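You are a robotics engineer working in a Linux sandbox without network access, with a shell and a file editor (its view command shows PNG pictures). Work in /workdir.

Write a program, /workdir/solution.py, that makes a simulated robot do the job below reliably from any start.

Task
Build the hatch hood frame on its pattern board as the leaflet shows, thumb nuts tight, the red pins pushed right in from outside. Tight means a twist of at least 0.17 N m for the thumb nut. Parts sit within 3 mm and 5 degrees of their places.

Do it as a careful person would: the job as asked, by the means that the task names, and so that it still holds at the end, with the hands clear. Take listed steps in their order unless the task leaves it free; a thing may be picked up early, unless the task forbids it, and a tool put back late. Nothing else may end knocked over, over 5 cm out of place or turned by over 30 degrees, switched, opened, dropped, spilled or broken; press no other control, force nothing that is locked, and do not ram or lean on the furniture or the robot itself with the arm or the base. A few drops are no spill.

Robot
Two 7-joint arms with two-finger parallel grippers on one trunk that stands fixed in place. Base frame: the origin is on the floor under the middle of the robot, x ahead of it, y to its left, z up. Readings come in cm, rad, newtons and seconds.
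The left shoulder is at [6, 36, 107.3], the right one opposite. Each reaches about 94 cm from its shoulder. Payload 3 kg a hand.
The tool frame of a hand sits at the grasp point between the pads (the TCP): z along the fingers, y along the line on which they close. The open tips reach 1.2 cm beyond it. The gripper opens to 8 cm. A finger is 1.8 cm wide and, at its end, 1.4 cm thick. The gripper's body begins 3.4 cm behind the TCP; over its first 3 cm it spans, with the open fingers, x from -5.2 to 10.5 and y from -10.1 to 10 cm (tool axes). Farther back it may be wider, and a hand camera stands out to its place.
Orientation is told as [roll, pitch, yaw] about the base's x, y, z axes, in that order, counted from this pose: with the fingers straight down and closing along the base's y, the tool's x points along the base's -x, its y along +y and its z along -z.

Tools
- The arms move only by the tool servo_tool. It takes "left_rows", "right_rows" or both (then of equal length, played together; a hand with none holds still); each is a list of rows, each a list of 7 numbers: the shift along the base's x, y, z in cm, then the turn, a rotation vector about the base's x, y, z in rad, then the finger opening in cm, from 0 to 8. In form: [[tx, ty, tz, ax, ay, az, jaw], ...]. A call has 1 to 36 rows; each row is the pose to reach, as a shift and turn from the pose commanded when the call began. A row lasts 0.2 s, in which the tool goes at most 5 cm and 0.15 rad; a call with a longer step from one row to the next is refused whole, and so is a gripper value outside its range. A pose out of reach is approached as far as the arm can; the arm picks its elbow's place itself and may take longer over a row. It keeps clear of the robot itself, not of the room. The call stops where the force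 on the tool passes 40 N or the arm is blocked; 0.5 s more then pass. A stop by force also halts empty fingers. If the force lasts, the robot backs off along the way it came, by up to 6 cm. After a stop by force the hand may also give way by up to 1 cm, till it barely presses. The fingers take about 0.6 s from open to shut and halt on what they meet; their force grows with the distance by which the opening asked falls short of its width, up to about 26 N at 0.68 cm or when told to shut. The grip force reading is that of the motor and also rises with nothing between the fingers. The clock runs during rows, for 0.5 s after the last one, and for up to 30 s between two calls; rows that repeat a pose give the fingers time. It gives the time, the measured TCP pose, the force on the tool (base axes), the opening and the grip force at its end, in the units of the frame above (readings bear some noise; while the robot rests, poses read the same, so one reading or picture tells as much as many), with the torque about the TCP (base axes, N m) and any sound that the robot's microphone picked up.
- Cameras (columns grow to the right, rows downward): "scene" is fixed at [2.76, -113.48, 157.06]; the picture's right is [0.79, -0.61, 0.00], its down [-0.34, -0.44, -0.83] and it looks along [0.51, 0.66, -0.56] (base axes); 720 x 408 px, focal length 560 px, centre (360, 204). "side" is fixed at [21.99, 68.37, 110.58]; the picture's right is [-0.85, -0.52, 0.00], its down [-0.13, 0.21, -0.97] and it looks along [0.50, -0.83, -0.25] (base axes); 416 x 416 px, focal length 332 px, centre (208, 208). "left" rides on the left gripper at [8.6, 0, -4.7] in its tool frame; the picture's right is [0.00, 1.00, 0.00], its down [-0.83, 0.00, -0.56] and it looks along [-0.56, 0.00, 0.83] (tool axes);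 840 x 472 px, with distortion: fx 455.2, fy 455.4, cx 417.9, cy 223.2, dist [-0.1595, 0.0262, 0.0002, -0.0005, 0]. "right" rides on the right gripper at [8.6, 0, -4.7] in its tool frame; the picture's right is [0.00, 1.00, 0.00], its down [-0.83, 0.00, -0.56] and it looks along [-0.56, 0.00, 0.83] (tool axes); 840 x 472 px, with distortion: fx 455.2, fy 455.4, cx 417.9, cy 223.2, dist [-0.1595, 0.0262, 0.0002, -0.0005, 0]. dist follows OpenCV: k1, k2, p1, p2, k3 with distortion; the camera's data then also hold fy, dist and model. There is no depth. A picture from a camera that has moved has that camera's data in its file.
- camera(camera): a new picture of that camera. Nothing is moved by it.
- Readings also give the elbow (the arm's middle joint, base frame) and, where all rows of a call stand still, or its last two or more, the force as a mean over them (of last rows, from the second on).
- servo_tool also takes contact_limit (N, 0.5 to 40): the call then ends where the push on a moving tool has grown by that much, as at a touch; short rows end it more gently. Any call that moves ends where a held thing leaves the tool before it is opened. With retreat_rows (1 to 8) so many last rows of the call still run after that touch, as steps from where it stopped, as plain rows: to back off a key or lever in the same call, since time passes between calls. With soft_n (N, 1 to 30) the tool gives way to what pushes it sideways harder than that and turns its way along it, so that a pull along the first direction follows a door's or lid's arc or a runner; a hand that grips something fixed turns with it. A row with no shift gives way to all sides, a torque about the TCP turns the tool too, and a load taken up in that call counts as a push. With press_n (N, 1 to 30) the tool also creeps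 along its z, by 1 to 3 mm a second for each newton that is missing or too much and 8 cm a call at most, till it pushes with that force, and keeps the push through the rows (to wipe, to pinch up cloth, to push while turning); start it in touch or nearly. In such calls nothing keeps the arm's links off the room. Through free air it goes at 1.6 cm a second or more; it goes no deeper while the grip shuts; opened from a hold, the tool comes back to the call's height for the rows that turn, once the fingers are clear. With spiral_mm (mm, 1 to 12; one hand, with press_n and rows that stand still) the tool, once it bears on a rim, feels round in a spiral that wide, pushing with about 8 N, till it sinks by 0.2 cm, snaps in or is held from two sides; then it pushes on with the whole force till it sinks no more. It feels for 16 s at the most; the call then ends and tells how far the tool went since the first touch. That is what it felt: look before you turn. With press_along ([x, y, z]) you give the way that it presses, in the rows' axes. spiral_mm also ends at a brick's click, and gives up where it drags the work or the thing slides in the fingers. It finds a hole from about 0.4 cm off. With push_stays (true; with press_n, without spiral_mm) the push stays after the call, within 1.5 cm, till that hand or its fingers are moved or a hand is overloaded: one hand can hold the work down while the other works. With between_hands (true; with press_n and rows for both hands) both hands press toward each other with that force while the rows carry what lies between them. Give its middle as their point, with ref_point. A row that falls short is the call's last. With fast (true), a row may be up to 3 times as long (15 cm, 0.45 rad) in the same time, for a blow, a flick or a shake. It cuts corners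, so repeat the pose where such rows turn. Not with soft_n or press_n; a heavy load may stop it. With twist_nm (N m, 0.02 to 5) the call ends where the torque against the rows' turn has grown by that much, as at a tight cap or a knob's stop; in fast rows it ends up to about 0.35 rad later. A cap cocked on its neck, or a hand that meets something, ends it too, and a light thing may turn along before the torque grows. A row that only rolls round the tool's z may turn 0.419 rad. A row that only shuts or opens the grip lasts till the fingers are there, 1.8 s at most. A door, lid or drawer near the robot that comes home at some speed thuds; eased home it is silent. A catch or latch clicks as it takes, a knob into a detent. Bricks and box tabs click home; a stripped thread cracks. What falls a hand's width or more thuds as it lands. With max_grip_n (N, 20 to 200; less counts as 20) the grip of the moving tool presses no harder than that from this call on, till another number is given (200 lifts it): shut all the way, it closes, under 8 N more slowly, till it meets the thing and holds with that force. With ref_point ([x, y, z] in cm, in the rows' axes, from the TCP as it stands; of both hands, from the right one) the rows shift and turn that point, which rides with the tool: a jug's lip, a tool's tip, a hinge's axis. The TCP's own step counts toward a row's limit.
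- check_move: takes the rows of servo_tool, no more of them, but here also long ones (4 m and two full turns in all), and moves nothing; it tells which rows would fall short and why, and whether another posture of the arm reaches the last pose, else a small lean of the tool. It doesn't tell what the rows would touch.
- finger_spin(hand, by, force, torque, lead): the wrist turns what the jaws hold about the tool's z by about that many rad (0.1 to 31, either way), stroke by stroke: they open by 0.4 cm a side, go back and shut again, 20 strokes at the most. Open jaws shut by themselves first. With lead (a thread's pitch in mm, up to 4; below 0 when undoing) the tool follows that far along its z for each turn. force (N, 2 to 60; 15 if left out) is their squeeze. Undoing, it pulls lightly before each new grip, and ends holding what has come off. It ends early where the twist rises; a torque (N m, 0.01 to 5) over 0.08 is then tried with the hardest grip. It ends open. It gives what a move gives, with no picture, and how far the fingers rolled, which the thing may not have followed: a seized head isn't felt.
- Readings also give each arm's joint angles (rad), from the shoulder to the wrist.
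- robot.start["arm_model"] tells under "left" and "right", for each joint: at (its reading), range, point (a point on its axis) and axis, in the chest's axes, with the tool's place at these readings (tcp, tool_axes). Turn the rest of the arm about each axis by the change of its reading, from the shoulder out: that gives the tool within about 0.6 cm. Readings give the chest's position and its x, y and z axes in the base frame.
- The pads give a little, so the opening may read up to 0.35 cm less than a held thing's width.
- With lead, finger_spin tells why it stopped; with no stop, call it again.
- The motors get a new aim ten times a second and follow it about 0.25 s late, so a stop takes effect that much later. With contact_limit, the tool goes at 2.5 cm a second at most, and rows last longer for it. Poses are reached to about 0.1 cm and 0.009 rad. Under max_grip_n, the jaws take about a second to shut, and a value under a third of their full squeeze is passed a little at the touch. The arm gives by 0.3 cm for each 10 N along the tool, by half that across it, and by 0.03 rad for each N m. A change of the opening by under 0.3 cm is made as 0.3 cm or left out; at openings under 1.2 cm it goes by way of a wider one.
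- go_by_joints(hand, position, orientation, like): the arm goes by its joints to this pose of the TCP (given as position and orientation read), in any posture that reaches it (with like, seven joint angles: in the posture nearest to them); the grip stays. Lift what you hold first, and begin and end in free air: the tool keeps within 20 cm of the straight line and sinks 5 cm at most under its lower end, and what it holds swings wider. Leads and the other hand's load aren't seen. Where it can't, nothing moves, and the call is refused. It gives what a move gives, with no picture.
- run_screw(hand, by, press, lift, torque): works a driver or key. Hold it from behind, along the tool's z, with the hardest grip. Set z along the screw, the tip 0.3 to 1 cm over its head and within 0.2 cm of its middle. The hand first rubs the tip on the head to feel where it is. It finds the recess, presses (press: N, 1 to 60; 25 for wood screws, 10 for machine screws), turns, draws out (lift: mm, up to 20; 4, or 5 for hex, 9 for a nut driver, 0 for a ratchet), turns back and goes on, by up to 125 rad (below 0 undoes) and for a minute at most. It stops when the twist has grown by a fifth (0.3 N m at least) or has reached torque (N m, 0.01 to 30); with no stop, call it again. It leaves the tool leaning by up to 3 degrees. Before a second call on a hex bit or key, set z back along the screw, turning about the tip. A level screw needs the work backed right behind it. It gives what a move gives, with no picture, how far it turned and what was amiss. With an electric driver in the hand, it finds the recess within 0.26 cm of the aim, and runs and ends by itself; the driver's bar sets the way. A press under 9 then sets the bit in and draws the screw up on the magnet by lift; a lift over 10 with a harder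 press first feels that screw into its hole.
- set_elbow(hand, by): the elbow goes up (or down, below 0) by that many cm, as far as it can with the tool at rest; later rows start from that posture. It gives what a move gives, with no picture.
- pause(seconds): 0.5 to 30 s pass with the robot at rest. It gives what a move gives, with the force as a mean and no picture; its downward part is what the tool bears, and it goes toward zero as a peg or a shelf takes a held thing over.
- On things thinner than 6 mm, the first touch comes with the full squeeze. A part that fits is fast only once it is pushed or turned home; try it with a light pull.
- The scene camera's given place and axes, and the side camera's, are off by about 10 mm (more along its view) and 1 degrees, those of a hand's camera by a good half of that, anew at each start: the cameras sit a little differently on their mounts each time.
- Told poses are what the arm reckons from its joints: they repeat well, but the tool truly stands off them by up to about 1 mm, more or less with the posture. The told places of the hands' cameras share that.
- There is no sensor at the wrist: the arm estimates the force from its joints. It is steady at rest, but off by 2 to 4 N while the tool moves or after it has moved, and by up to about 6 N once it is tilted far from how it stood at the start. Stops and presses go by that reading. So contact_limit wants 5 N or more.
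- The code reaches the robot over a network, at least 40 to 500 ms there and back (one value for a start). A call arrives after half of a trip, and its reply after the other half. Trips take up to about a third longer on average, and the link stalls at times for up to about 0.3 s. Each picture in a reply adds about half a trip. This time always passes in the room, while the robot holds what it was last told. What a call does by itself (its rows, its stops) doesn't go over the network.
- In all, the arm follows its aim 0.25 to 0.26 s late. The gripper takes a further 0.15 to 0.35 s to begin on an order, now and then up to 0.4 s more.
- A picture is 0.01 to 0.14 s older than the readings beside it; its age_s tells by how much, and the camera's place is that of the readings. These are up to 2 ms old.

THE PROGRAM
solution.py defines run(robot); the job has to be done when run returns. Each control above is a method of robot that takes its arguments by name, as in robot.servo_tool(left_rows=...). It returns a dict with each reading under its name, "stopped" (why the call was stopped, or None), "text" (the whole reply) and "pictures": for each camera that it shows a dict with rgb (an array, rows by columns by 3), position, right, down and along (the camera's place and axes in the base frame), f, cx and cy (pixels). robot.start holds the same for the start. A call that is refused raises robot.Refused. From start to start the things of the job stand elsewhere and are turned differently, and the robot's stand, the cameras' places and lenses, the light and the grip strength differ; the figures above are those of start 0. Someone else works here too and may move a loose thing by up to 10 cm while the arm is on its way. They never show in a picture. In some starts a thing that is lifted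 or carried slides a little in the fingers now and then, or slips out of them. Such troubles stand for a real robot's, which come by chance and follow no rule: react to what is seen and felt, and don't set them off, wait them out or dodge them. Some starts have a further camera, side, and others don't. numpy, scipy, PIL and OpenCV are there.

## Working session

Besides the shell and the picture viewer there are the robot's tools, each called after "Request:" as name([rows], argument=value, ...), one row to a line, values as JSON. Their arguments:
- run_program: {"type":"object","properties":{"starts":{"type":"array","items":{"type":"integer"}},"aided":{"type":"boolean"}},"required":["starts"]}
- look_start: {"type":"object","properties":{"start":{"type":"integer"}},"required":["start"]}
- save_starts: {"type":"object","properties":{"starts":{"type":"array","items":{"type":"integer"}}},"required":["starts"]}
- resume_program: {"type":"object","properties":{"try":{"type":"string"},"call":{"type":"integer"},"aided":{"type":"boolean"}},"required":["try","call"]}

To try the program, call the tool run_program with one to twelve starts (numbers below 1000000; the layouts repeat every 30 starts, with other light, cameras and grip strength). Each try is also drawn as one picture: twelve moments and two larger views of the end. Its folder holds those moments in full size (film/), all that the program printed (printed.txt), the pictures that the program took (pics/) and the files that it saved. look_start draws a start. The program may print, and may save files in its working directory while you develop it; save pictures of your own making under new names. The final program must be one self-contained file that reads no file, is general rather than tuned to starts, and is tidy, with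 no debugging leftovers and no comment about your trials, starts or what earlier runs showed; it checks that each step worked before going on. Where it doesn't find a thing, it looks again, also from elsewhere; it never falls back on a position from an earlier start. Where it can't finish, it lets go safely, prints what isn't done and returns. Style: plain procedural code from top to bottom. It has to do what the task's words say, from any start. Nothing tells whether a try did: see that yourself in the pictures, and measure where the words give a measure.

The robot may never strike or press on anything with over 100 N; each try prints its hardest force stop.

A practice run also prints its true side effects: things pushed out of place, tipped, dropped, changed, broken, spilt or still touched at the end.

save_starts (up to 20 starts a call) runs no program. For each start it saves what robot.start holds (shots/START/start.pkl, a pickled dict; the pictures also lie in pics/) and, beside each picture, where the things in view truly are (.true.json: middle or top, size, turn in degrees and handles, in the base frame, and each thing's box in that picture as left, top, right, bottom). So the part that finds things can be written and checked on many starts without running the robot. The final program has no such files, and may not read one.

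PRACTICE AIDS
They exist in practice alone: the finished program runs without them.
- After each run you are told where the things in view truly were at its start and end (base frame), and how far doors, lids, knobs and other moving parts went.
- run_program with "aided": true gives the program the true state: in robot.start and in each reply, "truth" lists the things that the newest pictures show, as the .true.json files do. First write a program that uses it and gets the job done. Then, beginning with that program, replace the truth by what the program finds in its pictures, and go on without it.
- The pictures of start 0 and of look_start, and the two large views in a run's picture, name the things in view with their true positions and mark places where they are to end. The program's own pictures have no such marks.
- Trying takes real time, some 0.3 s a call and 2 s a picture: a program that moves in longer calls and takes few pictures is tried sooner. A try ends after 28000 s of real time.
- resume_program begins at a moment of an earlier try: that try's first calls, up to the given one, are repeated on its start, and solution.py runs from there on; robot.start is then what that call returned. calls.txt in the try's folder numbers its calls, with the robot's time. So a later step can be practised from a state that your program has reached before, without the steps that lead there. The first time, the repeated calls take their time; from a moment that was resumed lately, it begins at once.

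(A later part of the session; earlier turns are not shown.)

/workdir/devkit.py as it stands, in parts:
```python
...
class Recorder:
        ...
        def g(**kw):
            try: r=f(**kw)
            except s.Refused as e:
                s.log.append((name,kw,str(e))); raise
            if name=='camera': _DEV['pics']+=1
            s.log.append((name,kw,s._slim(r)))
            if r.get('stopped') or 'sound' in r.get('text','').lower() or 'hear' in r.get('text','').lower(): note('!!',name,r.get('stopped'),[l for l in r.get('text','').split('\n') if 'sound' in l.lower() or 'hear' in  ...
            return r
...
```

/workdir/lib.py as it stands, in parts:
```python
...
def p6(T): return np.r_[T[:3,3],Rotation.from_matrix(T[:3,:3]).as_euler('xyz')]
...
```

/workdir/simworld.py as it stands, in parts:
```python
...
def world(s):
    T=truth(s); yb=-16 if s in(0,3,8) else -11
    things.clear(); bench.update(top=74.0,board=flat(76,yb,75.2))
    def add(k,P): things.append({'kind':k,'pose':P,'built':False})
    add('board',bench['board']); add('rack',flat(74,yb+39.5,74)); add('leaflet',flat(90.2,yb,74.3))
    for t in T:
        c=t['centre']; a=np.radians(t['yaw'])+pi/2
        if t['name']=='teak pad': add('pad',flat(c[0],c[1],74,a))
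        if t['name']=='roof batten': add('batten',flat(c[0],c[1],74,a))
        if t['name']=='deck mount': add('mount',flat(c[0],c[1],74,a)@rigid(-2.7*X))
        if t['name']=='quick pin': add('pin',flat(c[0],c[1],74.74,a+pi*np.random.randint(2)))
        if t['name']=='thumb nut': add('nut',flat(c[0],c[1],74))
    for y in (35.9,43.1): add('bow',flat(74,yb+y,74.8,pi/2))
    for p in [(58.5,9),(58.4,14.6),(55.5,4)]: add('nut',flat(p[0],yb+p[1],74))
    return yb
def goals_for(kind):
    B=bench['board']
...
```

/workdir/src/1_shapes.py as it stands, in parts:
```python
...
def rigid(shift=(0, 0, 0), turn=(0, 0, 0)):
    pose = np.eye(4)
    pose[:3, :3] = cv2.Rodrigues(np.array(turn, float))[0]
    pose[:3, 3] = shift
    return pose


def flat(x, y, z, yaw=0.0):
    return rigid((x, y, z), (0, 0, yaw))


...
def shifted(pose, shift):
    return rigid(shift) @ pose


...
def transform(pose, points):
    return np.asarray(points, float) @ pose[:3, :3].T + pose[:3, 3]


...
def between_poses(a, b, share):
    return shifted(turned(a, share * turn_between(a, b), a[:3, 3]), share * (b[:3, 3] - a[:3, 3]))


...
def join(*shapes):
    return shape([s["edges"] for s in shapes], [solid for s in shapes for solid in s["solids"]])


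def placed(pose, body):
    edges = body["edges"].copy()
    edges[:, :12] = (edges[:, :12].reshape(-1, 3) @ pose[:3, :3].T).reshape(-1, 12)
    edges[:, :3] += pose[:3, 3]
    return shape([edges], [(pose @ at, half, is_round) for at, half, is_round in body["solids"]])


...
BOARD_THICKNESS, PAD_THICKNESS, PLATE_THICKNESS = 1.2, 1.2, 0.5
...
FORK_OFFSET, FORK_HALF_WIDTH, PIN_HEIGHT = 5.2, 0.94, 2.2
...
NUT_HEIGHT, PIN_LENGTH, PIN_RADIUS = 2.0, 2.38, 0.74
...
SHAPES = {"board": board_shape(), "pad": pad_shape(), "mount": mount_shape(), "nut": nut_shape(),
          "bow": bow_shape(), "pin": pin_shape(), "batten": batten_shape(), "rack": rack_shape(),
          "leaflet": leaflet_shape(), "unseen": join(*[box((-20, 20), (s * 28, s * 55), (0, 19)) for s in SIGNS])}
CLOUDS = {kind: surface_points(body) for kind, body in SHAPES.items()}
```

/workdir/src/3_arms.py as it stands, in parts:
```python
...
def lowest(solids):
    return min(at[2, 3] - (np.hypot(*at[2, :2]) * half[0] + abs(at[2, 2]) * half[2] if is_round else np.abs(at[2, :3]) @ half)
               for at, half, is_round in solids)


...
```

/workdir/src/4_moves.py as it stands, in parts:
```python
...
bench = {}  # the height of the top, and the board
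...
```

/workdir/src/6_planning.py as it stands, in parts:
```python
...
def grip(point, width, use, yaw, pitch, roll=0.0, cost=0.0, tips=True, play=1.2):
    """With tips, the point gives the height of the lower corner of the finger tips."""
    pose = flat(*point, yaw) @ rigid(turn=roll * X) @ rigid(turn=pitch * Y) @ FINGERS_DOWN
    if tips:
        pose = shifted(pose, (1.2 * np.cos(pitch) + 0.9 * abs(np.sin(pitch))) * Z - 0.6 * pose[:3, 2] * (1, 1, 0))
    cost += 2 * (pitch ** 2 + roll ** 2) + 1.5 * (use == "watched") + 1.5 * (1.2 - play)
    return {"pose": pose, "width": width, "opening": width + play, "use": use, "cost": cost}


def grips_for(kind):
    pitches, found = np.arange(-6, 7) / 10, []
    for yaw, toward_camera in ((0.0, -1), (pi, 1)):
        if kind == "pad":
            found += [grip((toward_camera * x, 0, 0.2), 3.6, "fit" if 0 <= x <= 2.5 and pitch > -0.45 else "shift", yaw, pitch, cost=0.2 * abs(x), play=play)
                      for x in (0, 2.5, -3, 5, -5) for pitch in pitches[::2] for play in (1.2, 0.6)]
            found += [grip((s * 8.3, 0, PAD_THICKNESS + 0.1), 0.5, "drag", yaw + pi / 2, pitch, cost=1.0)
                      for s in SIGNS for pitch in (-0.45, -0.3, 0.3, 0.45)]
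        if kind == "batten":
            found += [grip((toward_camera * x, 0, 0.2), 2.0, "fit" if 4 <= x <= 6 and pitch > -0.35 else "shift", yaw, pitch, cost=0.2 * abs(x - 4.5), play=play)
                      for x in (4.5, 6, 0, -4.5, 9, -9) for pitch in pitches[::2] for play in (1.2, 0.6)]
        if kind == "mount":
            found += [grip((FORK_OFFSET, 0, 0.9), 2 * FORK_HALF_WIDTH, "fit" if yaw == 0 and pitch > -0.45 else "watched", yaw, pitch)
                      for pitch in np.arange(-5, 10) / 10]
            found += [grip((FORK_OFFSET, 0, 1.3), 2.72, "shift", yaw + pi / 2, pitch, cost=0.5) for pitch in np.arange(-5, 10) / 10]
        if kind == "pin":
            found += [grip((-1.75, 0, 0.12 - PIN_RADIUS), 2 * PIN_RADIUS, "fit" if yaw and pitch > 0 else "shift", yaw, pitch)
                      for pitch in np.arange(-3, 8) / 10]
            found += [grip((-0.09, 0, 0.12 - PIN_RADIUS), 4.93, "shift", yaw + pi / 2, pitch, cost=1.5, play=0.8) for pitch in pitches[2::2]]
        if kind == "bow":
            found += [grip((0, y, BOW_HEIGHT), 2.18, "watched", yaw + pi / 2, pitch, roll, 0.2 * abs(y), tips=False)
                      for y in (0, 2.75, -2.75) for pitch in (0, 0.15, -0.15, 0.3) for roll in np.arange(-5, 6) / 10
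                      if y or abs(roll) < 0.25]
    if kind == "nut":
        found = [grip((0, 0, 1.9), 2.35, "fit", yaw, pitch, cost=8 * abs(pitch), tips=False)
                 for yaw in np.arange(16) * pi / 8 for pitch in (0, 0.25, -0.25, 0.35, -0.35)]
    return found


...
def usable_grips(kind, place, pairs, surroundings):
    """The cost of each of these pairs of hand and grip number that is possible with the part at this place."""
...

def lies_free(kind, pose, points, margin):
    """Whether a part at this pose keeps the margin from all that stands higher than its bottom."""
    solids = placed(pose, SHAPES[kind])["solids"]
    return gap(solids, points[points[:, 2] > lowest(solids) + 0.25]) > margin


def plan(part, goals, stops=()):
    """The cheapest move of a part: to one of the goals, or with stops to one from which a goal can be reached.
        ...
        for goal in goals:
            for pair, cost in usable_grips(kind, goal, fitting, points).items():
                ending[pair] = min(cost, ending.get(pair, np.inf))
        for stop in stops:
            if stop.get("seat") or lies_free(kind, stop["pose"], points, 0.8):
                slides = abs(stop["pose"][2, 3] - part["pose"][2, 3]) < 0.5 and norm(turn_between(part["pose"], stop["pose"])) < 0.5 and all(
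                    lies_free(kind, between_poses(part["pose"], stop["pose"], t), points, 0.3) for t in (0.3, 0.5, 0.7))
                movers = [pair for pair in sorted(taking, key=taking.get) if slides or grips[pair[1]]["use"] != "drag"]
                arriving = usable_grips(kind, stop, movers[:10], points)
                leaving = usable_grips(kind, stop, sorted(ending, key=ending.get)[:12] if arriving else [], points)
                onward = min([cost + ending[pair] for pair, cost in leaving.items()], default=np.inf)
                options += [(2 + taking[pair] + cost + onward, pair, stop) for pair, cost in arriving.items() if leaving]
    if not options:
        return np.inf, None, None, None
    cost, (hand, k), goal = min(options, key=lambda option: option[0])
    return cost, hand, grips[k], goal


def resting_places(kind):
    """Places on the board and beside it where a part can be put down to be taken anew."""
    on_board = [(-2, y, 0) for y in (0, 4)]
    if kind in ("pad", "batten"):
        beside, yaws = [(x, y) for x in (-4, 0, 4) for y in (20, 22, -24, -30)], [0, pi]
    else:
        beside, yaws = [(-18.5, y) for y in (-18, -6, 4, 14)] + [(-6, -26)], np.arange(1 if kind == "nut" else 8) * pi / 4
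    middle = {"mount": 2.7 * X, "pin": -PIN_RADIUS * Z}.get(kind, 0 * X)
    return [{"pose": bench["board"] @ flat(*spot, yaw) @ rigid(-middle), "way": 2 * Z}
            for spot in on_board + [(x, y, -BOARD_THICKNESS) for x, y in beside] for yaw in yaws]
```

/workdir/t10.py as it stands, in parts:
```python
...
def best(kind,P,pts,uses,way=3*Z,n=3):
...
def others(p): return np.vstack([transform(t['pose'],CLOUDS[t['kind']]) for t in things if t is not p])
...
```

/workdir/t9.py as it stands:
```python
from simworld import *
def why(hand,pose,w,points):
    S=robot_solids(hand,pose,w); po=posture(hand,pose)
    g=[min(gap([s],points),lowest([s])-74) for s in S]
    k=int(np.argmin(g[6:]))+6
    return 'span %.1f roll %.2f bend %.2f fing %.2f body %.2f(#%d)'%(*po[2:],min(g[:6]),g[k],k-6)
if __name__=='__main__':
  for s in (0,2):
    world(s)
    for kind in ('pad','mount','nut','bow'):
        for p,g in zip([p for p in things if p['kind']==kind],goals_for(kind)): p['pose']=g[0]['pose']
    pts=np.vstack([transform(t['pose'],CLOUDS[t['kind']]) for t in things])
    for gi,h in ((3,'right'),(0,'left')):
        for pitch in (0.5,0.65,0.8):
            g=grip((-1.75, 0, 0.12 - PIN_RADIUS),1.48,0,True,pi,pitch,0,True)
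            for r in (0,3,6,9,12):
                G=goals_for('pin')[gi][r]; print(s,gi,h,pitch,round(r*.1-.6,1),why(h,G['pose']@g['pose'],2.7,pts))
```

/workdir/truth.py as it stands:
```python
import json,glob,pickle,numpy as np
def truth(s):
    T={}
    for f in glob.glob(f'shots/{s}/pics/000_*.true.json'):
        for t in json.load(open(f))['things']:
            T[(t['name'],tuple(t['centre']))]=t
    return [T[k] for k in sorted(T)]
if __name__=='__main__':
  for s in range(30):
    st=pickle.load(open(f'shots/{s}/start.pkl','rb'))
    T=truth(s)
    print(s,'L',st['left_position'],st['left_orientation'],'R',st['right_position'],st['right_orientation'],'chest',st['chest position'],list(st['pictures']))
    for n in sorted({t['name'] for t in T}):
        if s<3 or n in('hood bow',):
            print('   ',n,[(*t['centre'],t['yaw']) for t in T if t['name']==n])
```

```bash
cd /workdir && python - <<'E'
s=open('src/6_planning.py').read()
s=s.replace('''            found += [grip((s * 8.3, 0, PAD_THICKNESS + 0.1), 0.5, "drag", yaw + pi / 2, pitch, cost=1.0)
                      for s in SIGNS for pitch in (-0.45, -0.3, 0.3, 0.45)]
''','''            found += [grip((s * 8.3, 0, PAD_THICKNESS + 0.1), 0.5, "drag", yaw + askew, pitch, cost=1.0)
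                      for s in SIGNS for askew in np.arange(2, 9) * pi / 10 for pitch in (-0.3, 0, 0.3, 0.45)]
''')
s=s.replace('''"shift", yaw + pi / 2, pitch, cost=0.5) for pitch in np.arange(-5, 10) / 10]
''','''"shift", yaw + pi / 2, pitch, cost=0.5) for pitch in np.arange(-5, 10) / 10]
            found += [grip((x, 0, z), width, "drag", yaw + askew, pitch, cost=1.0 + abs(askew)) for pitch in (0.45, 0.6, 0.75, 0.9)
                      for x, z, width, askew in [(-0.3, 0.1, 2.8 + abs(a), a) for a in (0, 0.35, -0.35)] + [(FORK_OFFSET, 1.3, 3.1, a) for a in (0.4, 0.8, 1.2, -0.4, -0.8, -1.2)]]
''')
a=s.index('def resting_places')
s=s[:a]+'''def resting_places(part):
    """Places where a part can be put down to be taken anew: near where it lies, on the board and beside it."""
    kind, on_board = part["kind"], [(-2, y, 0) for y in (0, 4)]
    if kind in ("pad", "batten"):
        beside, yaws = [(x, y) for x in (-4, 0, 4) for y in (22, -24, -30)], [0, pi]
    else:
        beside, yaws = [(-18.5, y) for y in (-18, -6, 4, 14)] + [(-6, -26)], np.arange(1 if kind == "nut" else 8) * pi / 4
    middle = {"mount": 2.7 * X, "pin": -PIN_RADIUS * Z}.get(kind, 0 * X)
    poses = [bench["board"] @ flat(*spot, yaw) @ rigid(-middle) for spot in on_board + [(x, y, -BOARD_THICKNESS) for x, y in beside] for yaw in yaws]
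    if lowest(placed(part["pose"], SHAPES[kind])["solids"]) < bench["top"] + 0.5:
        nearby = [shifted(part["pose"], (x, y, 0)) for x in (-9, -5, 0) for y in (-7.5, -5, -2.5, 0, 3, 6) if x or y]
        poses += [pose for pose in nearby if on_bench(transform(pose, CLOUDS[kind]))]
    return [{"pose": pose, "way": 2 * Z} for pose in poses]


def on_bench(points):
    """Whether the points lie within the part of the bench's top that the kit has been seen to cover."""
    return (points[:, :2] > bench["covered"][0]).all() and (points[:, :2] < bench["covered"][1]).all()
'''
open('src/6_planning.py','w').write(s)
s=open('simworld.py').read()
s=s.replace('''    return yb
''','''    P=np.vstack([transform(t['pose'],CLOUDS[t['kind']]) for t in things])[:,:2]; bench['covered']=(P.min(0)-0.01,P.max(0))
    return yb
''')
open('simworld.py','w').write(s)
E
cat > t8.py <<'E'
from simworld import *
for s in map(int,sys.argv[2:]):
    world(s); out=[]; t=time.time(); np.random.seed(s)
    for kind in ('pad','mount','nut','bow','pin','batten'):
        G=goals_for(kind); o=kind+':'
        for gi,goals in enumerate(G):
            for it in range(3):
                parts=[p for p in things if p['kind']==kind and not p['built']]
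                if sys.argv[1]!='all' and kind not in sys.argv[1]: parts[0].update(pose=goals[0]['pose'],built=True); break
                res=[plan(p,goals,[]) for p in parts]
                if min(r[0] for r in res)==np.inf: res=[plan(p,goals,G[1] if kind=='bow' else resting_places(p)) for p in parts]
                k=int(np.argmin([r[0] for r in res])); c,h,g,goal=res[k]
                if h is None: o+=' FAIL%s'%p6(parts[0]['pose'])[[0,1,5]]; parts[0]['pose']=goals[0]['pose']; parts[0]['built']=True; break
                parts[k]['pose']=goal['pose']; done=any(goal is x for x in goals)
                o+=' %s%s%.1f'%(h[0].upper() if done else h[0],{'fit':'','watched':'w','shift':'s','drag':'d'}[g['use']],c)
                if done: parts[k]['built']=True; break
        if o!=kind+':': out.append(o)
    print(s,' | '.join(out),'%.0fs'%(time.time()-t),flush=True)
E
export OMP_NUM_THREADS=1 OPENBLAS_NUM_THREADS=1; (python t8.py pad,mount,batten $(seq 0 2 29) > tmp/a.txt 2>&1 &); timeout 560 python t8.py pad,mount,batten $(seq 1 2 29) > tmp/b.txt 2>&1; sort -n tmp/a.txt tmp/b.txt
```

```text
0 pad: R2.7 ld8.5 R2.6 | mount: Rw5.3 R2.3 Rw3.5 rd9.7 R2.3 | batten: R2.1 R2.2 R2.5 8s
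1 pad: R2.9 ld8.5 R2.6 | mount: r9.6 Lw5.6 R2.3 R2.0 Rw4.3 | batten: R2.1 R2.2 R2.5 16s
2 pad: R4.2 FAIL[78.1   18.4   -0.052] | mount: r9.5 Lw5.6 R2.3 R3.0 rs8.4 R1.8 | batten: R2.1 R2.2 R2.2 16s
3 pad: R2.8 ld8.6 R2.7 | mount: Rw5.2 R2.2 R1.9 R2.6 | batten: R2.1 R2.2 rs8.0 R2.0 10s
4 pad: R3.2 ld8.3 R2.7 | mount: r9.5 Lw5.6 R2.3 R2.0 Rw5.3 | batten: R2.1 R2.1 FAIL[ 75.3   -32.4     0.105] 18s
5 pad: R4.5 ld9.0 R3.0 | mount: r9.5 Lw5.6 R2.3 R2.0 R1.9 | batten: R2.1 R2.1 R2.5 18s
6 pad: R2.8 ld9.1 R3.2 | mount: r9.5 Lw5.6 R2.3 R2.1 R2.8 | batten: R2.1 R2.1 R2.5 16s
7 pad: R4.5 ld8.5 R2.6 | mount: r9.5 Lw5.6 R2.3 Rw3.5 Rw5.1 | batten: R2.2 R2.2 R2.5 14s
8 pad: R3.6 ld8.2 R2.6 | mount: Rw5.2 R2.3 R2.1 rs8.2 R1.9 | batten: R2.1 R2.2 rs7.5 R2.0 14s
9 pad: R3.1 ld8.5 R2.9 | mount: r9.5 Lw5.6 R2.3 Rw3.6 rd12.1 R3.1 | batten: R2.1 R2.2 rs8.1 R2.0 19s
10 pad: R5.0 ld9.0 R3.2 | mount: r9.5 Lw5.6 R2.3 R2.1 rd9.9 R2.1 | batten: R2.2 R2.2 R2.5 16s
11 pad: R2.7 ld8.4 R2.6 | mount: r9.5 Lw5.6 R2.3 R2.1 R2.5 | batten: R2.1 R2.1 R2.5 18s
12 pad: R4.5 ld8.7 R3.2 | mount: r9.5 Lw5.6 R2.4 R1.9 R2.0 | batten: R2.2 R2.1 rs7.6 R2.0 23s
13 pad: R3.7 ld8.4 R2.8 | mount: r9.5 Lw5.6 R2.4 R2.1 R2.7 | batten: R2.5 R3.4 R2.1 17s
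14 pad: R3.3 FAIL[86.    18.9    3.054] | mount: r9.5 Lw5.6 R2.3 R2.1 R2.2 | batten: R2.1 R2.5 rs7.4 R2.0 21s
15 pad: R3.4 ld8.4 R2.6 | mount: r9.5 Lw5.6 R2.3 R2.2 rs8.1 R2.0 | batten: R2.1 R2.1 rs7.9 R2.0 21s
16 pad: R2.9 FAIL[76.1 18.5  0. ] | mount: r9.5 Lw5.6 R2.3 R2.0 Rw5.5 | batten: R2.2 R2.2 rs7.8 R2.0 21s
17 pad: R3.7 ld9.0 R3.2 | mount: r9.5 Lw5.6 R2.3 R2.5 Rw3.4 | batten: R2.1 R2.1 rs7.9 R2.0 22s
18 pad: R4.2 ld8.7 R3.1 | mount: r9.5 Lw5.6 R2.3 R2.1 rs6.7 R2.0 | batten: R2.1 R2.1 rs7.8 R2.0 24s
19 pad: R3.1 ld9.2 R3.2 | mount: r9.6 Lw5.6 R2.3 Rw3.4 rd8.5 R2.1 | batten: R2.1 R2.2 rs8.0 R2.0 18s
20 pad: R4.8 ld8.8 R3.2 | mount: r9.5 Lw5.6 R2.3 R2.0 R2.9 | batten: R2.1 R2.1 rs7.9 R2.0 21s
21 pad: R4.5 ld9.1 R3.2 | mount: r9.5 Lw5.6 R2.4 R2.1 rs6.6 R2.0 | batten: R2.1 R2.1 rs8.1 R2.0 25s
22 pad: R3.1 ld9.1 R3.2 | mount: r9.5 Lw5.6 R2.3 R1.9 rs6.5 R2.0 | batten: R2.2 R2.1 rs8.9 R2.0 28s
23 pad: R3.7 ld8.8 R3.2 | mount: r9.7 Lw5.6 R2.6 R2.0 Rw5.3 | batten: R2.5 R3.5 R2.1 17s
24 pad: R4.5 FAIL[79.4   17.7    3.019] | mount: r9.5 Lw5.6 R2.3 R2.4 R3.4 | batten: R2.1 R2.1 rs8.2 R2.0 20s
25 pad: R2.7 ld9.2 R3.2 | mount: r9.6 Lw5.6 R2.3 R2.2 FAIL[ 92.985 -46.45    1.379] | batten: R2.1 R2.1 rs8.4 R2.0 19s
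26 pad: R3.2 ld9.1 R3.2 | mount: r9.5 Lw5.6 R2.5 R3.4 Rw3.4 | batten: R2.2 R2.1 rs7.9 R2.0 19s
27 pad: R3.6 FAIL[75.7   18.3   -0.017] | mount: r9.6 Lw5.6 R2.3 R2.0 R2.4 | batten: R2.1 R2.1 rs8.0 R2.0 21s
29 pad: R4.2 ld8.2 R2.6 | mount: r9.6 Lw5.6 R2.3 R2.8 rs6.9 R2.0 | batten: R2.2 R2.2 R2.5 19s
```

```bash
cd /workdir && export OMP_NUM_THREADS=1 OPENBLAS_NUM_THREADS=1; cat > t14.py <<'E'
from t10 import *
for s in (2,14,16):
    yb=world(s); B=[p for p in things if p['kind']=='pad']; B.sort(key=lambda p:p['pose'][1,3])
    B[0]['pose']=goals_for('pad')[0][0]['pose']; pts=others(B[1]); best('pad',B[1]['pose'],pts,('drag',),n=2)
    for st in resting_places(B[1]):
        if lies_free('pad',st['pose'],pts,0.8) and st['pose'][1,3]>yb+18 and (st['pose'][0,0]*B[1]['pose'][0,0]>0) and st['pose'][1,3]<yb+25:
            print('  stop',p6(st['pose']),[lies_free('pad', between_poses(B[1]["pose"], st["pose"], t), pts, 0.3) for t in (0.3, 0.5, 0.7)]); best('pad',st['pose'],pts,('fit',),n=1); best('pad',st['pose'],pts,('drag',),n=1)
yb=world(4); B=[p for p in things if p['kind']=='batten']; p=max(B,key=lambda p:p['pose'][1,3])
for kind in ('pad','mount','nut','bow','pin'):
    for q,g in zip([p for p in things if p['kind']==kind],goals_for(kind)): q['pose']=g[0]['pose']
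for q in B:
    if q is not p: q['pose']=goals_for('batten')[0][0]['pose']
best('batten',p['pose'],others(p),('fit','shift'))
yb=world(25); p=max([p for p in things if p['kind']=='mount'],key=lambda p:p['pose'][0,3]); best('mount',p['pose'],others(p),('fit','shift','drag','watched'),n=5)
E
python t14.py | sed 's/np.float64//g;s/np.True_/T/g;s/np.False_/F/g' | cut -c1-170
```

```text
pad [78.1   18.4   74.     0.     0.    -0.052] ('drag',) 58
    [-0.09  0.2   1.5 ] [T, T] right [69.748 18.669 76.712] 1.20 [ 0.28  -0.108  0.   ] span 71.3 roll 0.58 bend 0.80 fing 0.10 body 0.26(#0)
    [-0.09  0.2   1.5 ] [T, T] left [69.748 18.669 76.712] 1.20 [ 0.28  -0.108  0.   ] span 57.9 roll 1.61 bend 0.61 fing 0.10 body 0.26(#0)
  stop [72. 11. 74.  0.  0.  0.] [T, T, T]
pad [72. 11. 74.  0.  0.  0.] ('fit',) 62
    [0.07 1.7  1.7 ] [T, T] right [71.881 11.    75.555] 3.14 [-0.  -0.2  0. ] span 70.1 roll 2.46 bend 0.81 fing 0.20 body 0.42(#0)
pad [72. 11. 74.  0.  0.  0.] ('drag',) 108
    [0.07 1.7  1.7 ] [T, T] right [63.7   11.177 76.712] 1.57 [-0.3  0.   0. ] span 70.5 roll 0.82 bend 1.25 fing 0.12 body 1.93(#8)
  stop [76. 11. 74.  0.  0.  0.] [T, T, T]
pad [76. 11. 74.  0.  0.  0.] ('fit',) 46
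    [0.15 1.7  1.7 ] [T, T] right [75.661 11.    75.699] 3.14 [-0.  -0.6  0. ] span 69.1 roll 2.27 bend 0.40 fing 0.20 body 0.68(#0)
pad [76. 11. 74.  0.  0.  0.] ('drag',) 80
    [0.07 1.7  1.7 ] [T, T] right [67.7   10.823 76.712] 1.57 [ 0.3 -0.   0. ] span 66.4 roll 1.05 bend 0.66 fing 0.12 body 1.07(#7)
  stop [69.1   10.9   74.     0.     0.    -0.052] [T, T, T]
pad [69.1   10.9   74.     0.     0.    -0.052] ('fit',) 72
    [0.15 1.7  1.7 ] [T, T] right [69.1 10.9 75.4] 3.09 [ 0.  0. -0.] span 70.7 roll 2.45 bend 1.03 fing 0.20 body 0.60(#0)
pad [69.1   10.9   74.     0.     0.    -0.052] ('drag',) 120
    [0.07 1.7  1.7 ] [T, T] right [60.802 11.157 76.712] 1.52 [ 0.3   -0.016  0.   ] span 60.9 roll 0.93 bend 0.46 fing 0.12 body 1.53(#7)
  stop [69.1   13.4   74.     0.     0.    -0.052] [T, F, T]
pad [69.1   13.4   74.     0.     0.    -0.052] ('fit',) 68
    [ 0.15  0.01 -0.3 ] [T, T] right [71.478 13.275 75.555] 3.09 [-0.01 -0.2   0.  ] span 70.0 roll 2.38 bend 0.88 fing 3.00 body 0.05(#1)
pad [69.1   13.4   74.     0.     0.    -0.052] ('drag',) 118
    [0.07 1.7  1.7 ] [T, T] right [60.802 13.657 76.712] 1.52 [ 0.3   -0.016  0.   ] span 62.4 roll 0.90 bend 0.49 fing 0.12 body 1.53(#7)
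  stop [73.1   10.9   74.     0.     0.    -0.052] [T, T, T]
pad [73.1   10.9   74.     0.     0.    -0.052] ('fit',) 56
    [0.15 1.7  1.7 ] [T, T] right [75.363 10.781 75.656] 3.09 [-0.021 -0.399  0.   ] span 70.6 roll 2.34 bend 0.67 fing 0.20 body 0.90(#0)
pad [73.1   10.9   74.     0.     0.    -0.052] ('drag',) 91
    [0.07 1.7  1.7 ] [T, T] right [64.802 11.157 76.712] 1.52 [ 0.3   -0.016  0.   ] span 64.0 roll 0.97 bend 0.56 fing 0.12 body 1.11(#7)
  stop [73.1   13.4   74.     0.     0.    -0.052] [T, T, T]
pad [73.1   13.4   74.     0.     0.    -0.052] ('fit',) 54
    [ 0.15 -0.08 -0.34] [T, T] right [75.258 13.287 75.699] 3.09 [-0.031 -0.599  0.   ] span 67.8 roll 2.18 bend 0.44 fing 2.79 body 0.01(#1)
pad [73.1   13.4   74.     0.     0.    -0.052] ('drag',) 101
    [0.07 1.7  1.7 ] [T, T] right [64.802 13.657 76.712] 1.52 [ 0.3   -0.016  0.   ] span 65.5 roll 0.94 bend 0.59 fing 0.12 body 1.12(#7)
pad [86.    18.9   74.     0.     0.     3.054] ('drag',) 42
    [0.07 1.43 1.7 ] [T, T] left [77.716 19.447 76.712] 1.48 [ 0.299 -0.026  0.   ] span 66.7 roll 1.82 bend 0.93 fing 0.12 body 2.13(#9)
    [-0.43 -0.15  0.6 ] [T, T] left [77.662 19.46  76.712] 1.17 [ 0.276 -0.117  0.   ] span 64.9 roll 1.53 bend 0.76 fing 0.10 body 0.87(#9)
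  stop [72.    11.    74.     0.     0.     3.142] [True, T, T]
pad [72.    11.    74.     0.     0.     3.142] ('fit',) 62
    [0.07 1.7  1.7 ] [T, T] right [71.881 11.    75.555] 3.14 [-0.  -0.2  0. ] span 70.1 roll 2.46 bend 0.81 fing 0.20 body 0.42(#0)
pad [72.    11.    74.     0.     0.     3.142] ('drag',) 108
    [0.07 1.7  1.7 ] [T, T] left [63.7   10.823 76.712] -1.57 [ 0.3 -0.   0. ] span 57.7 roll -1.05 bend 0.77 fing 0.12 body 3.00(#0)
  stop [76.    11.    74.     0.     0.     3.142] [True, T, T]
pad [76.    11.    74.     0.     0.     3.142] ('fit',) 46
    [0.15 1.7  1.7 ] [T, T] right [75.661 11.    75.699] 3.14 [-0.  -0.6  0. ] span 69.1 roll 2.27 bend 0.40 fing 0.20 body 0.68(#0)
pad [76.    11.    74.     0.     0.     3.142] ('drag',) 80
    [0.07 1.7  1.7 ] [T, T] left [67.7   10.823 76.712] -1.57 [ 0.3 -0.   0. ] span 61.2 roll -1.08 bend 0.84 fing 0.12 body 2.72(#2)
  stop [81.    13.9   74.     0.     0.     3.054] [T, True, T]
pad [81.    13.9   74.     0.     0.     3.054] ('fit',) 26
    [-2.79 -0.53 -1.  ] [T, T] left [78.51  14.118 75.4  ] -0.09 [-0. -0.  0.] span 67.9 roll 0.21 bend 0.89 fing 0.20 body -1.49(#9)
pad [81.    13.9   74.     0.     0.     3.054] ('drag',) 51
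    [0.07 0.59 1.43] [T, T] left [72.716 14.447 76.712] -1.66 [ 0.299 -0.026  0.   ] span 63.8 roll -1.23 bend 0.86 fing 0.12 body 3.00(#0)
  stop [86.    13.9   74.     0.     0.     3.054] [T, True, T]
pad [86.    13.9   74.     0.     0.     3.054] ('fit',) 14
    [-4.56 -1.57 -1.12] [T, T] left [83.391 14.128 75.555] -0.09 [-0.017 -0.199  0.   ] span 69.0 roll 0.21 bend 0.71 fing 0.20 body -3.26(#9)
pad [86.    13.9   74.     0.     0.     3.054] ('drag',) 38
    [0.07 0.59 1.44] [T, T] left [77.716 14.447 76.712] -1.66 [ 0.299 -0.026  0.   ] span 68.3 roll -1.26 bend 1.01 fing 0.12 body 3.00(#0)
pad [76.1 18.5 74.   0.   0.   0. ] ('drag',) 63
    [0.07 1.7  1.7 ] [T, T] right [67.8   18.323 76.712] 1.57 [ 0.3 -0.   0. ] span 70.8 roll 0.96 bend 0.84 fing 0.12 body 2.98(#7)
    [0.05 1.64 1.7 ] [T, T] right [67.745 18.331 76.712] 1.26 [ 0.285 -0.093  0.   ] span 69.7 roll 0.62 bend 0.70 fing 0.10 body 1.69(#0)
  stop [72. 11. 74.  0.  0.  0.] [T, F, T]
pad [72. 11. 74.  0.  0.  0.] ('fit',) 62
    [0.07 1.7  1.7 ] [T, T] right [71.881 11.    75.555] 3.14 [-0.  -0.2  0. ] span 70.1 roll 2.46 bend 0.81 fing 0.20 body 0.42(#0)
pad [72. 11. 74.  0.  0.  0.] ('drag',) 108
    [0.07 1.7  1.7 ] [T, T] right [63.7   11.177 76.712] 1.57 [-0.3  0.   0. ] span 70.5 roll 0.82 bend 1.25 fing 0.12 body 1.93(#8)
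  stop [76. 11. 74.  0.  0.  0.] [T, T, T]
pad [76. 11. 74.  0.  0.  0.] ('fit',) 46
    [0.15 1.7  1.7 ] [T, T] right [75.661 11.    75.699] 3.14 [-0.  -0.6  0. ] span 69.1 roll 2.27 bend 0.40 fing 0.20 body 0.68(#0)
pad [76. 11. 74.  0.  0.  0.] ('drag',) 80
    [0.07 1.7  1.7 ] [T, T] right [67.7   10.823 76.712] 1.57 [ 0.3 -0.   0. ] span 66.4 roll 1.05 bend 0.66 fing 0.12 body 1.07(#7)
  stop [71.1 11.  74.   0.   0.   0. ] [T, F, F]
pad [71.1 11.  74.   0.   0.   0. ] ('fit',) 64
    [0.15 1.7  1.7 ] [T, T] right [70.981 11.    75.555] 3.14 [-0.  -0.2  0. ] span 69.4 roll 2.46 bend 0.77 fing 0.20 body 0.60(#0)
pad [71.1 11.  74.   0.   0.   0. ] ('drag',) 111
    [0.07 1.7  1.7 ] [T, T] right [62.8   11.177 76.712] 1.57 [-0.3  0.   0. ] span 69.9 roll 0.81 bend 1.22 fing 0.12 body 2.08(#8)
  stop [76.1 11.  74.   0.   0.   0. ] [T, T, T]
pad [76.1 11.  74.   0.   0.   0. ] ('fit',) 46
    [0.15 1.7  1.7 ] [T, T] right [75.761 11.    75.699] 3.14 [-0.  -0.6  0. ] span 69.2 roll 2.27 bend 0.40 fing 0.20 body 0.76(#0)
pad [76.1 11.  74.   0.   0.   0. ] ('drag',) 80
    [0.07 1.7  1.7 ] [T, T] right [67.8   10.823 76.712] 1.57 [ 0.3 -0.   0. ] span 66.4 roll 1.05 bend 0.66 fing 0.12 body 1.00(#7)
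  stop [76.1 13.5 74.   0.   0.   0. ] [T, T, T]
pad [76.1 13.5 74.   0.   0.   0. ] ('fit',) 38
    [ 0.15 -0.12 -0.22] [T, T] right [75.761 13.5   75.699] 3.14 [-0.  -0.6  0. ] span 67.9 roll 2.25 bend 0.42 fing 2.78 body 0.13(#1)
pad [76.1 13.5 74.   0.   0.   0. ] ('drag',) 76
    [0.07 1.7  1.7 ] [T, T] right [67.8   13.323 76.712] 1.57 [ 0.3 -0.   0. ] span 67.8 roll 1.02 bend 0.70 fing 0.12 body 0.64(#7)
batten [ 75.3   -32.4    74.      0.      0.      0.105] ('fit', 'shift') 128
    [0.15 1.7  1.7 ] [T, F] right [ 75.532 -32.376  75.656] 0.10 [-0.042  0.398  0.   ] span 70.2 roll 0.05 bend 1.43 fing 0.20 body 1.53(#0)
    [0.15 1.7  1.7 ] [T, F] right [ 75.532 -32.376  75.656] 0.10 [-0.042  0.398  0.   ] span 70.2 roll 0.05 bend 1.43 fing 0.20 body 1.53(#0)
    [0.04 1.7  1.64] [T, F] right [ 75.532 -32.376  75.656] 3.25 [-0.042  0.398  0.   ] span 70.2 roll 3.19 bend 1.43 fing 0.20 body 0.39(#7)
mount [ 92.985 -46.45   74.      0.      0.      1.379] ('fit', 'shift', 'drag', 'watched') 6
    [-0.59  0.64  1.7 ] [T, T] right [ 93.555 -41.264  76.782] 2.95 [-0.153 -0.785  0.   ] span 70.4 roll 2.85 bend 0.06 fing 0.60 body -0.24(#0)
    [-0.89  0.31  1.7 ] [T, T] right [ 93.598 -41.272  76.798] 2.95 [-0.134 -0.687  0.   ] span 70.7 roll 2.90 bend 0.21 fing 0.60 body -0.54(#0)
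    [-1.07  0.08  1.7 ] [T, T] right [ 93.644 -41.281  76.799] 2.95 [-0.114 -0.589  0.   ] span 71.3 roll 2.93 bend 0.39 fing 0.60 body -0.72(#0)
    [-1.4   0.98  1.08] [T, T] right [ 93.516 -41.256  76.751] 2.95 [-0.172 -0.883  0.   ] span 70.4 roll 2.78 bend -0.06 fing 0.60 body -0.11(#0)
    [-1.38 -1.73 -0.11] [T, T] right [ 93.631 -41.128  76.792] 2.58 [-0.4   -0.634  0.   ] span 70.5 roll 2.29 bend 0.35 fing 1.16 body -1.38(#0)
```

```bash
cd /workdir && python - <<'E'
s=open('src/6_planning.py').read()
s=s.replace("for pitch in (-0.3, 0, 0.3, 0.45)]","for pitch in (-0.55, -0.42, -0.3, 0, 0.3)]")
s=s.replace('''        if kind == "mount":
''','''            found += [grip((s * 11.8, 0, 0.2), 2.0 + 1.5 * abs(askew), "drag", yaw + askew, pitch, cost=1.0 + abs(askew))
                      for s in SIGNS for askew in (0, 0.4, -0.4) for pitch in (-0.5, 0, 0.4, 0.7)]
        if kind == "mount":
''')
s=s.replace('''for a in (0.4, 0.8, 1.2, -0.4, -0.8, -1.2)]]
''','''for a in (0.4, 0.8, 1.2, -0.4, -0.8, -1.2)]]
            found += [grip((FORK_OFFSET + s * 1.9, 0, 0.8), 2.72, "drag", yaw + pi / 2, pitch, cost=2.0, play=5.0) for s in SIGNS for pitch in (0.6, 0.7, 0.8)]
''')
s=s.replace("+ 1.5 * (1.2 - play)","+ 1.5 * max(0.0, 1.2 - play)")
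open('src/6_planning.py','w').write(s)
E
export OMP_NUM_THREADS=1 OPENBLAS_NUM_THREADS=1; (python t8.py pad,mount,batten 2 14 16 25 > tmp/a.txt 2>&1 &); timeout 560 python t8.py pad,mount,batten 4 24 27 28 0 > tmp/b.txt 2>&1; sort -n tmp/a.txt tmp/b.txt
```

```text
0 pad: R2.7 ld8.5 R2.6 | mount: Rw5.3 R2.3 Rw3.5 rd9.7 R2.3 | batten: R2.1 R2.2 R2.5 9s
2 pad: R4.2 ld8.7 R2.6 | mount: r9.5 Lw5.6 R2.3 R3.0 rs8.4 R1.8 | batten: R2.1 R2.2 R2.2 19s
4 pad: R3.2 ld8.3 R2.7 | mount: r9.5 Lw5.6 R2.3 R2.0 Rw5.3 | batten: R2.1 R2.1 rd7.7 R2.0 22s
14 pad: R3.3 ld9.5 R3.2 | mount: r9.5 Lw5.6 R2.3 R2.1 R2.2 | batten: R2.1 R2.5 rs7.4 R2.0 22s
16 pad: R2.9 FAIL[76.1 18.5  0. ] | mount: r9.5 Lw5.6 R2.3 R2.0 Rw5.5 | batten: R2.2 R2.2 rd7.6 R2.0 23s
24 pad: R4.5 FAIL[79.4   17.7    3.019] | mount: r9.5 Lw5.6 R2.3 R2.4 R3.4 | batten: R2.1 R2.1 rd7.7 R2.0 22s
25 pad: R2.7 ld9.2 R3.2 | mount: r9.6 Lw5.6 R2.3 R2.2 FAIL[ 92.985 -46.45    1.379] | batten: R2.1 R2.1 rd7.7 R2.0 20s
27 pad: R3.6 FAIL[75.7   18.3   -0.017] | mount: r9.6 Lw5.6 R2.3 R2.0 R2.4 | batten: R2.1 R2.1 rd7.7 R2.0 23s
28 pad: R4.5 ld9.1 R3.2 | mount: r9.5 Lw5.6 R2.3 R2.0 rs6.7 R2.0 | batten: R2.5 R3.3 R2.2 21s
```

```bash
cd /workdir && python - <<'E'
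s=open('src/6_planning.py').read()
old=s[s.index("                arriving = usable_grips(kind, stop, movers[:10], points)"):s.index("                onward = min(")]
new='''                arriving = first_usable(kind, stop, movers, points)
                leaving = first_usable(kind, stop, sorted(ending, key=ending.get) if arriving else [], points)
'''
s=s.replace(old,new)
s=s.replace('''def lies_free(''','''def first_usable(kind, place, pairs, surroundings):
    """As usable_grips, but goes through the pairs only until some are possible."""
    for k in range(0, min(len(pairs), 60), 10):
        costs = usable_grips(kind, place, pairs[k:k + 10], surroundings)
        if costs:
            return costs
    return {}


def lies_free(''')
open('src/6_planning.py','w').write(s)
E
export OMP_NUM_THREADS=1 OPENBLAS_NUM_THREADS=1; (python t8.py pad 16 24 > tmp/a.txt 2>&1 &); python t8.py pad 27 2 14 > tmp/b.txt 2>&1; sleep 3; sort -n tmp/a.txt tmp/b.txt
cat > t14.py <<'E'
from t10 import *
yb=world(25); p=max([p for p in things if p['kind']=='mount'],key=lambda p:p['pose'][0,3]); best('mount',p['pose'],others(p),('drag',),n=3)
E
python t14.py | sed 's/np.float64//g;s/np.True_/T/g;s/np.False_/F/g' | cut -c1-170
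```

```text
2 pad: R4.2 ld8.7 R2.6 3s
14 pad: R3.3 ld9.5 R3.2 2s
16 pad: R2.9 ld10.0 R4.0 3s
24 pad: R4.5 ld10.1 R3.9 3s
27 pad: R3.6 ld9.8 R3.9 3s
mount [ 92.985 -46.45   74.      0.      0.      1.379] ('drag',) 7
    [0.18 0.74 1.7 ] [T, T] right [ 93.282 -43.146  76.299] 2.95 [-0.114 -0.589  0.   ] span 71.2 roll 2.97 bend 0.37 fing 0.36 body 0.53(#0)
    [0.17 0.76 1.7 ] [T, T] right [ 93.235 -43.137  76.298] 2.95 [-0.134 -0.687  0.   ] span 70.6 roll 2.94 bend 0.19 fing 0.32 body 0.52(#0)
    [0.14 0.79 1.7 ] [T, T] right [ 93.192 -43.129  76.282] 2.95 [-0.153 -0.785  0.   ] span 70.3 roll 2.90 bend 0.05 fing 0.30 body 0.49(#0)
```

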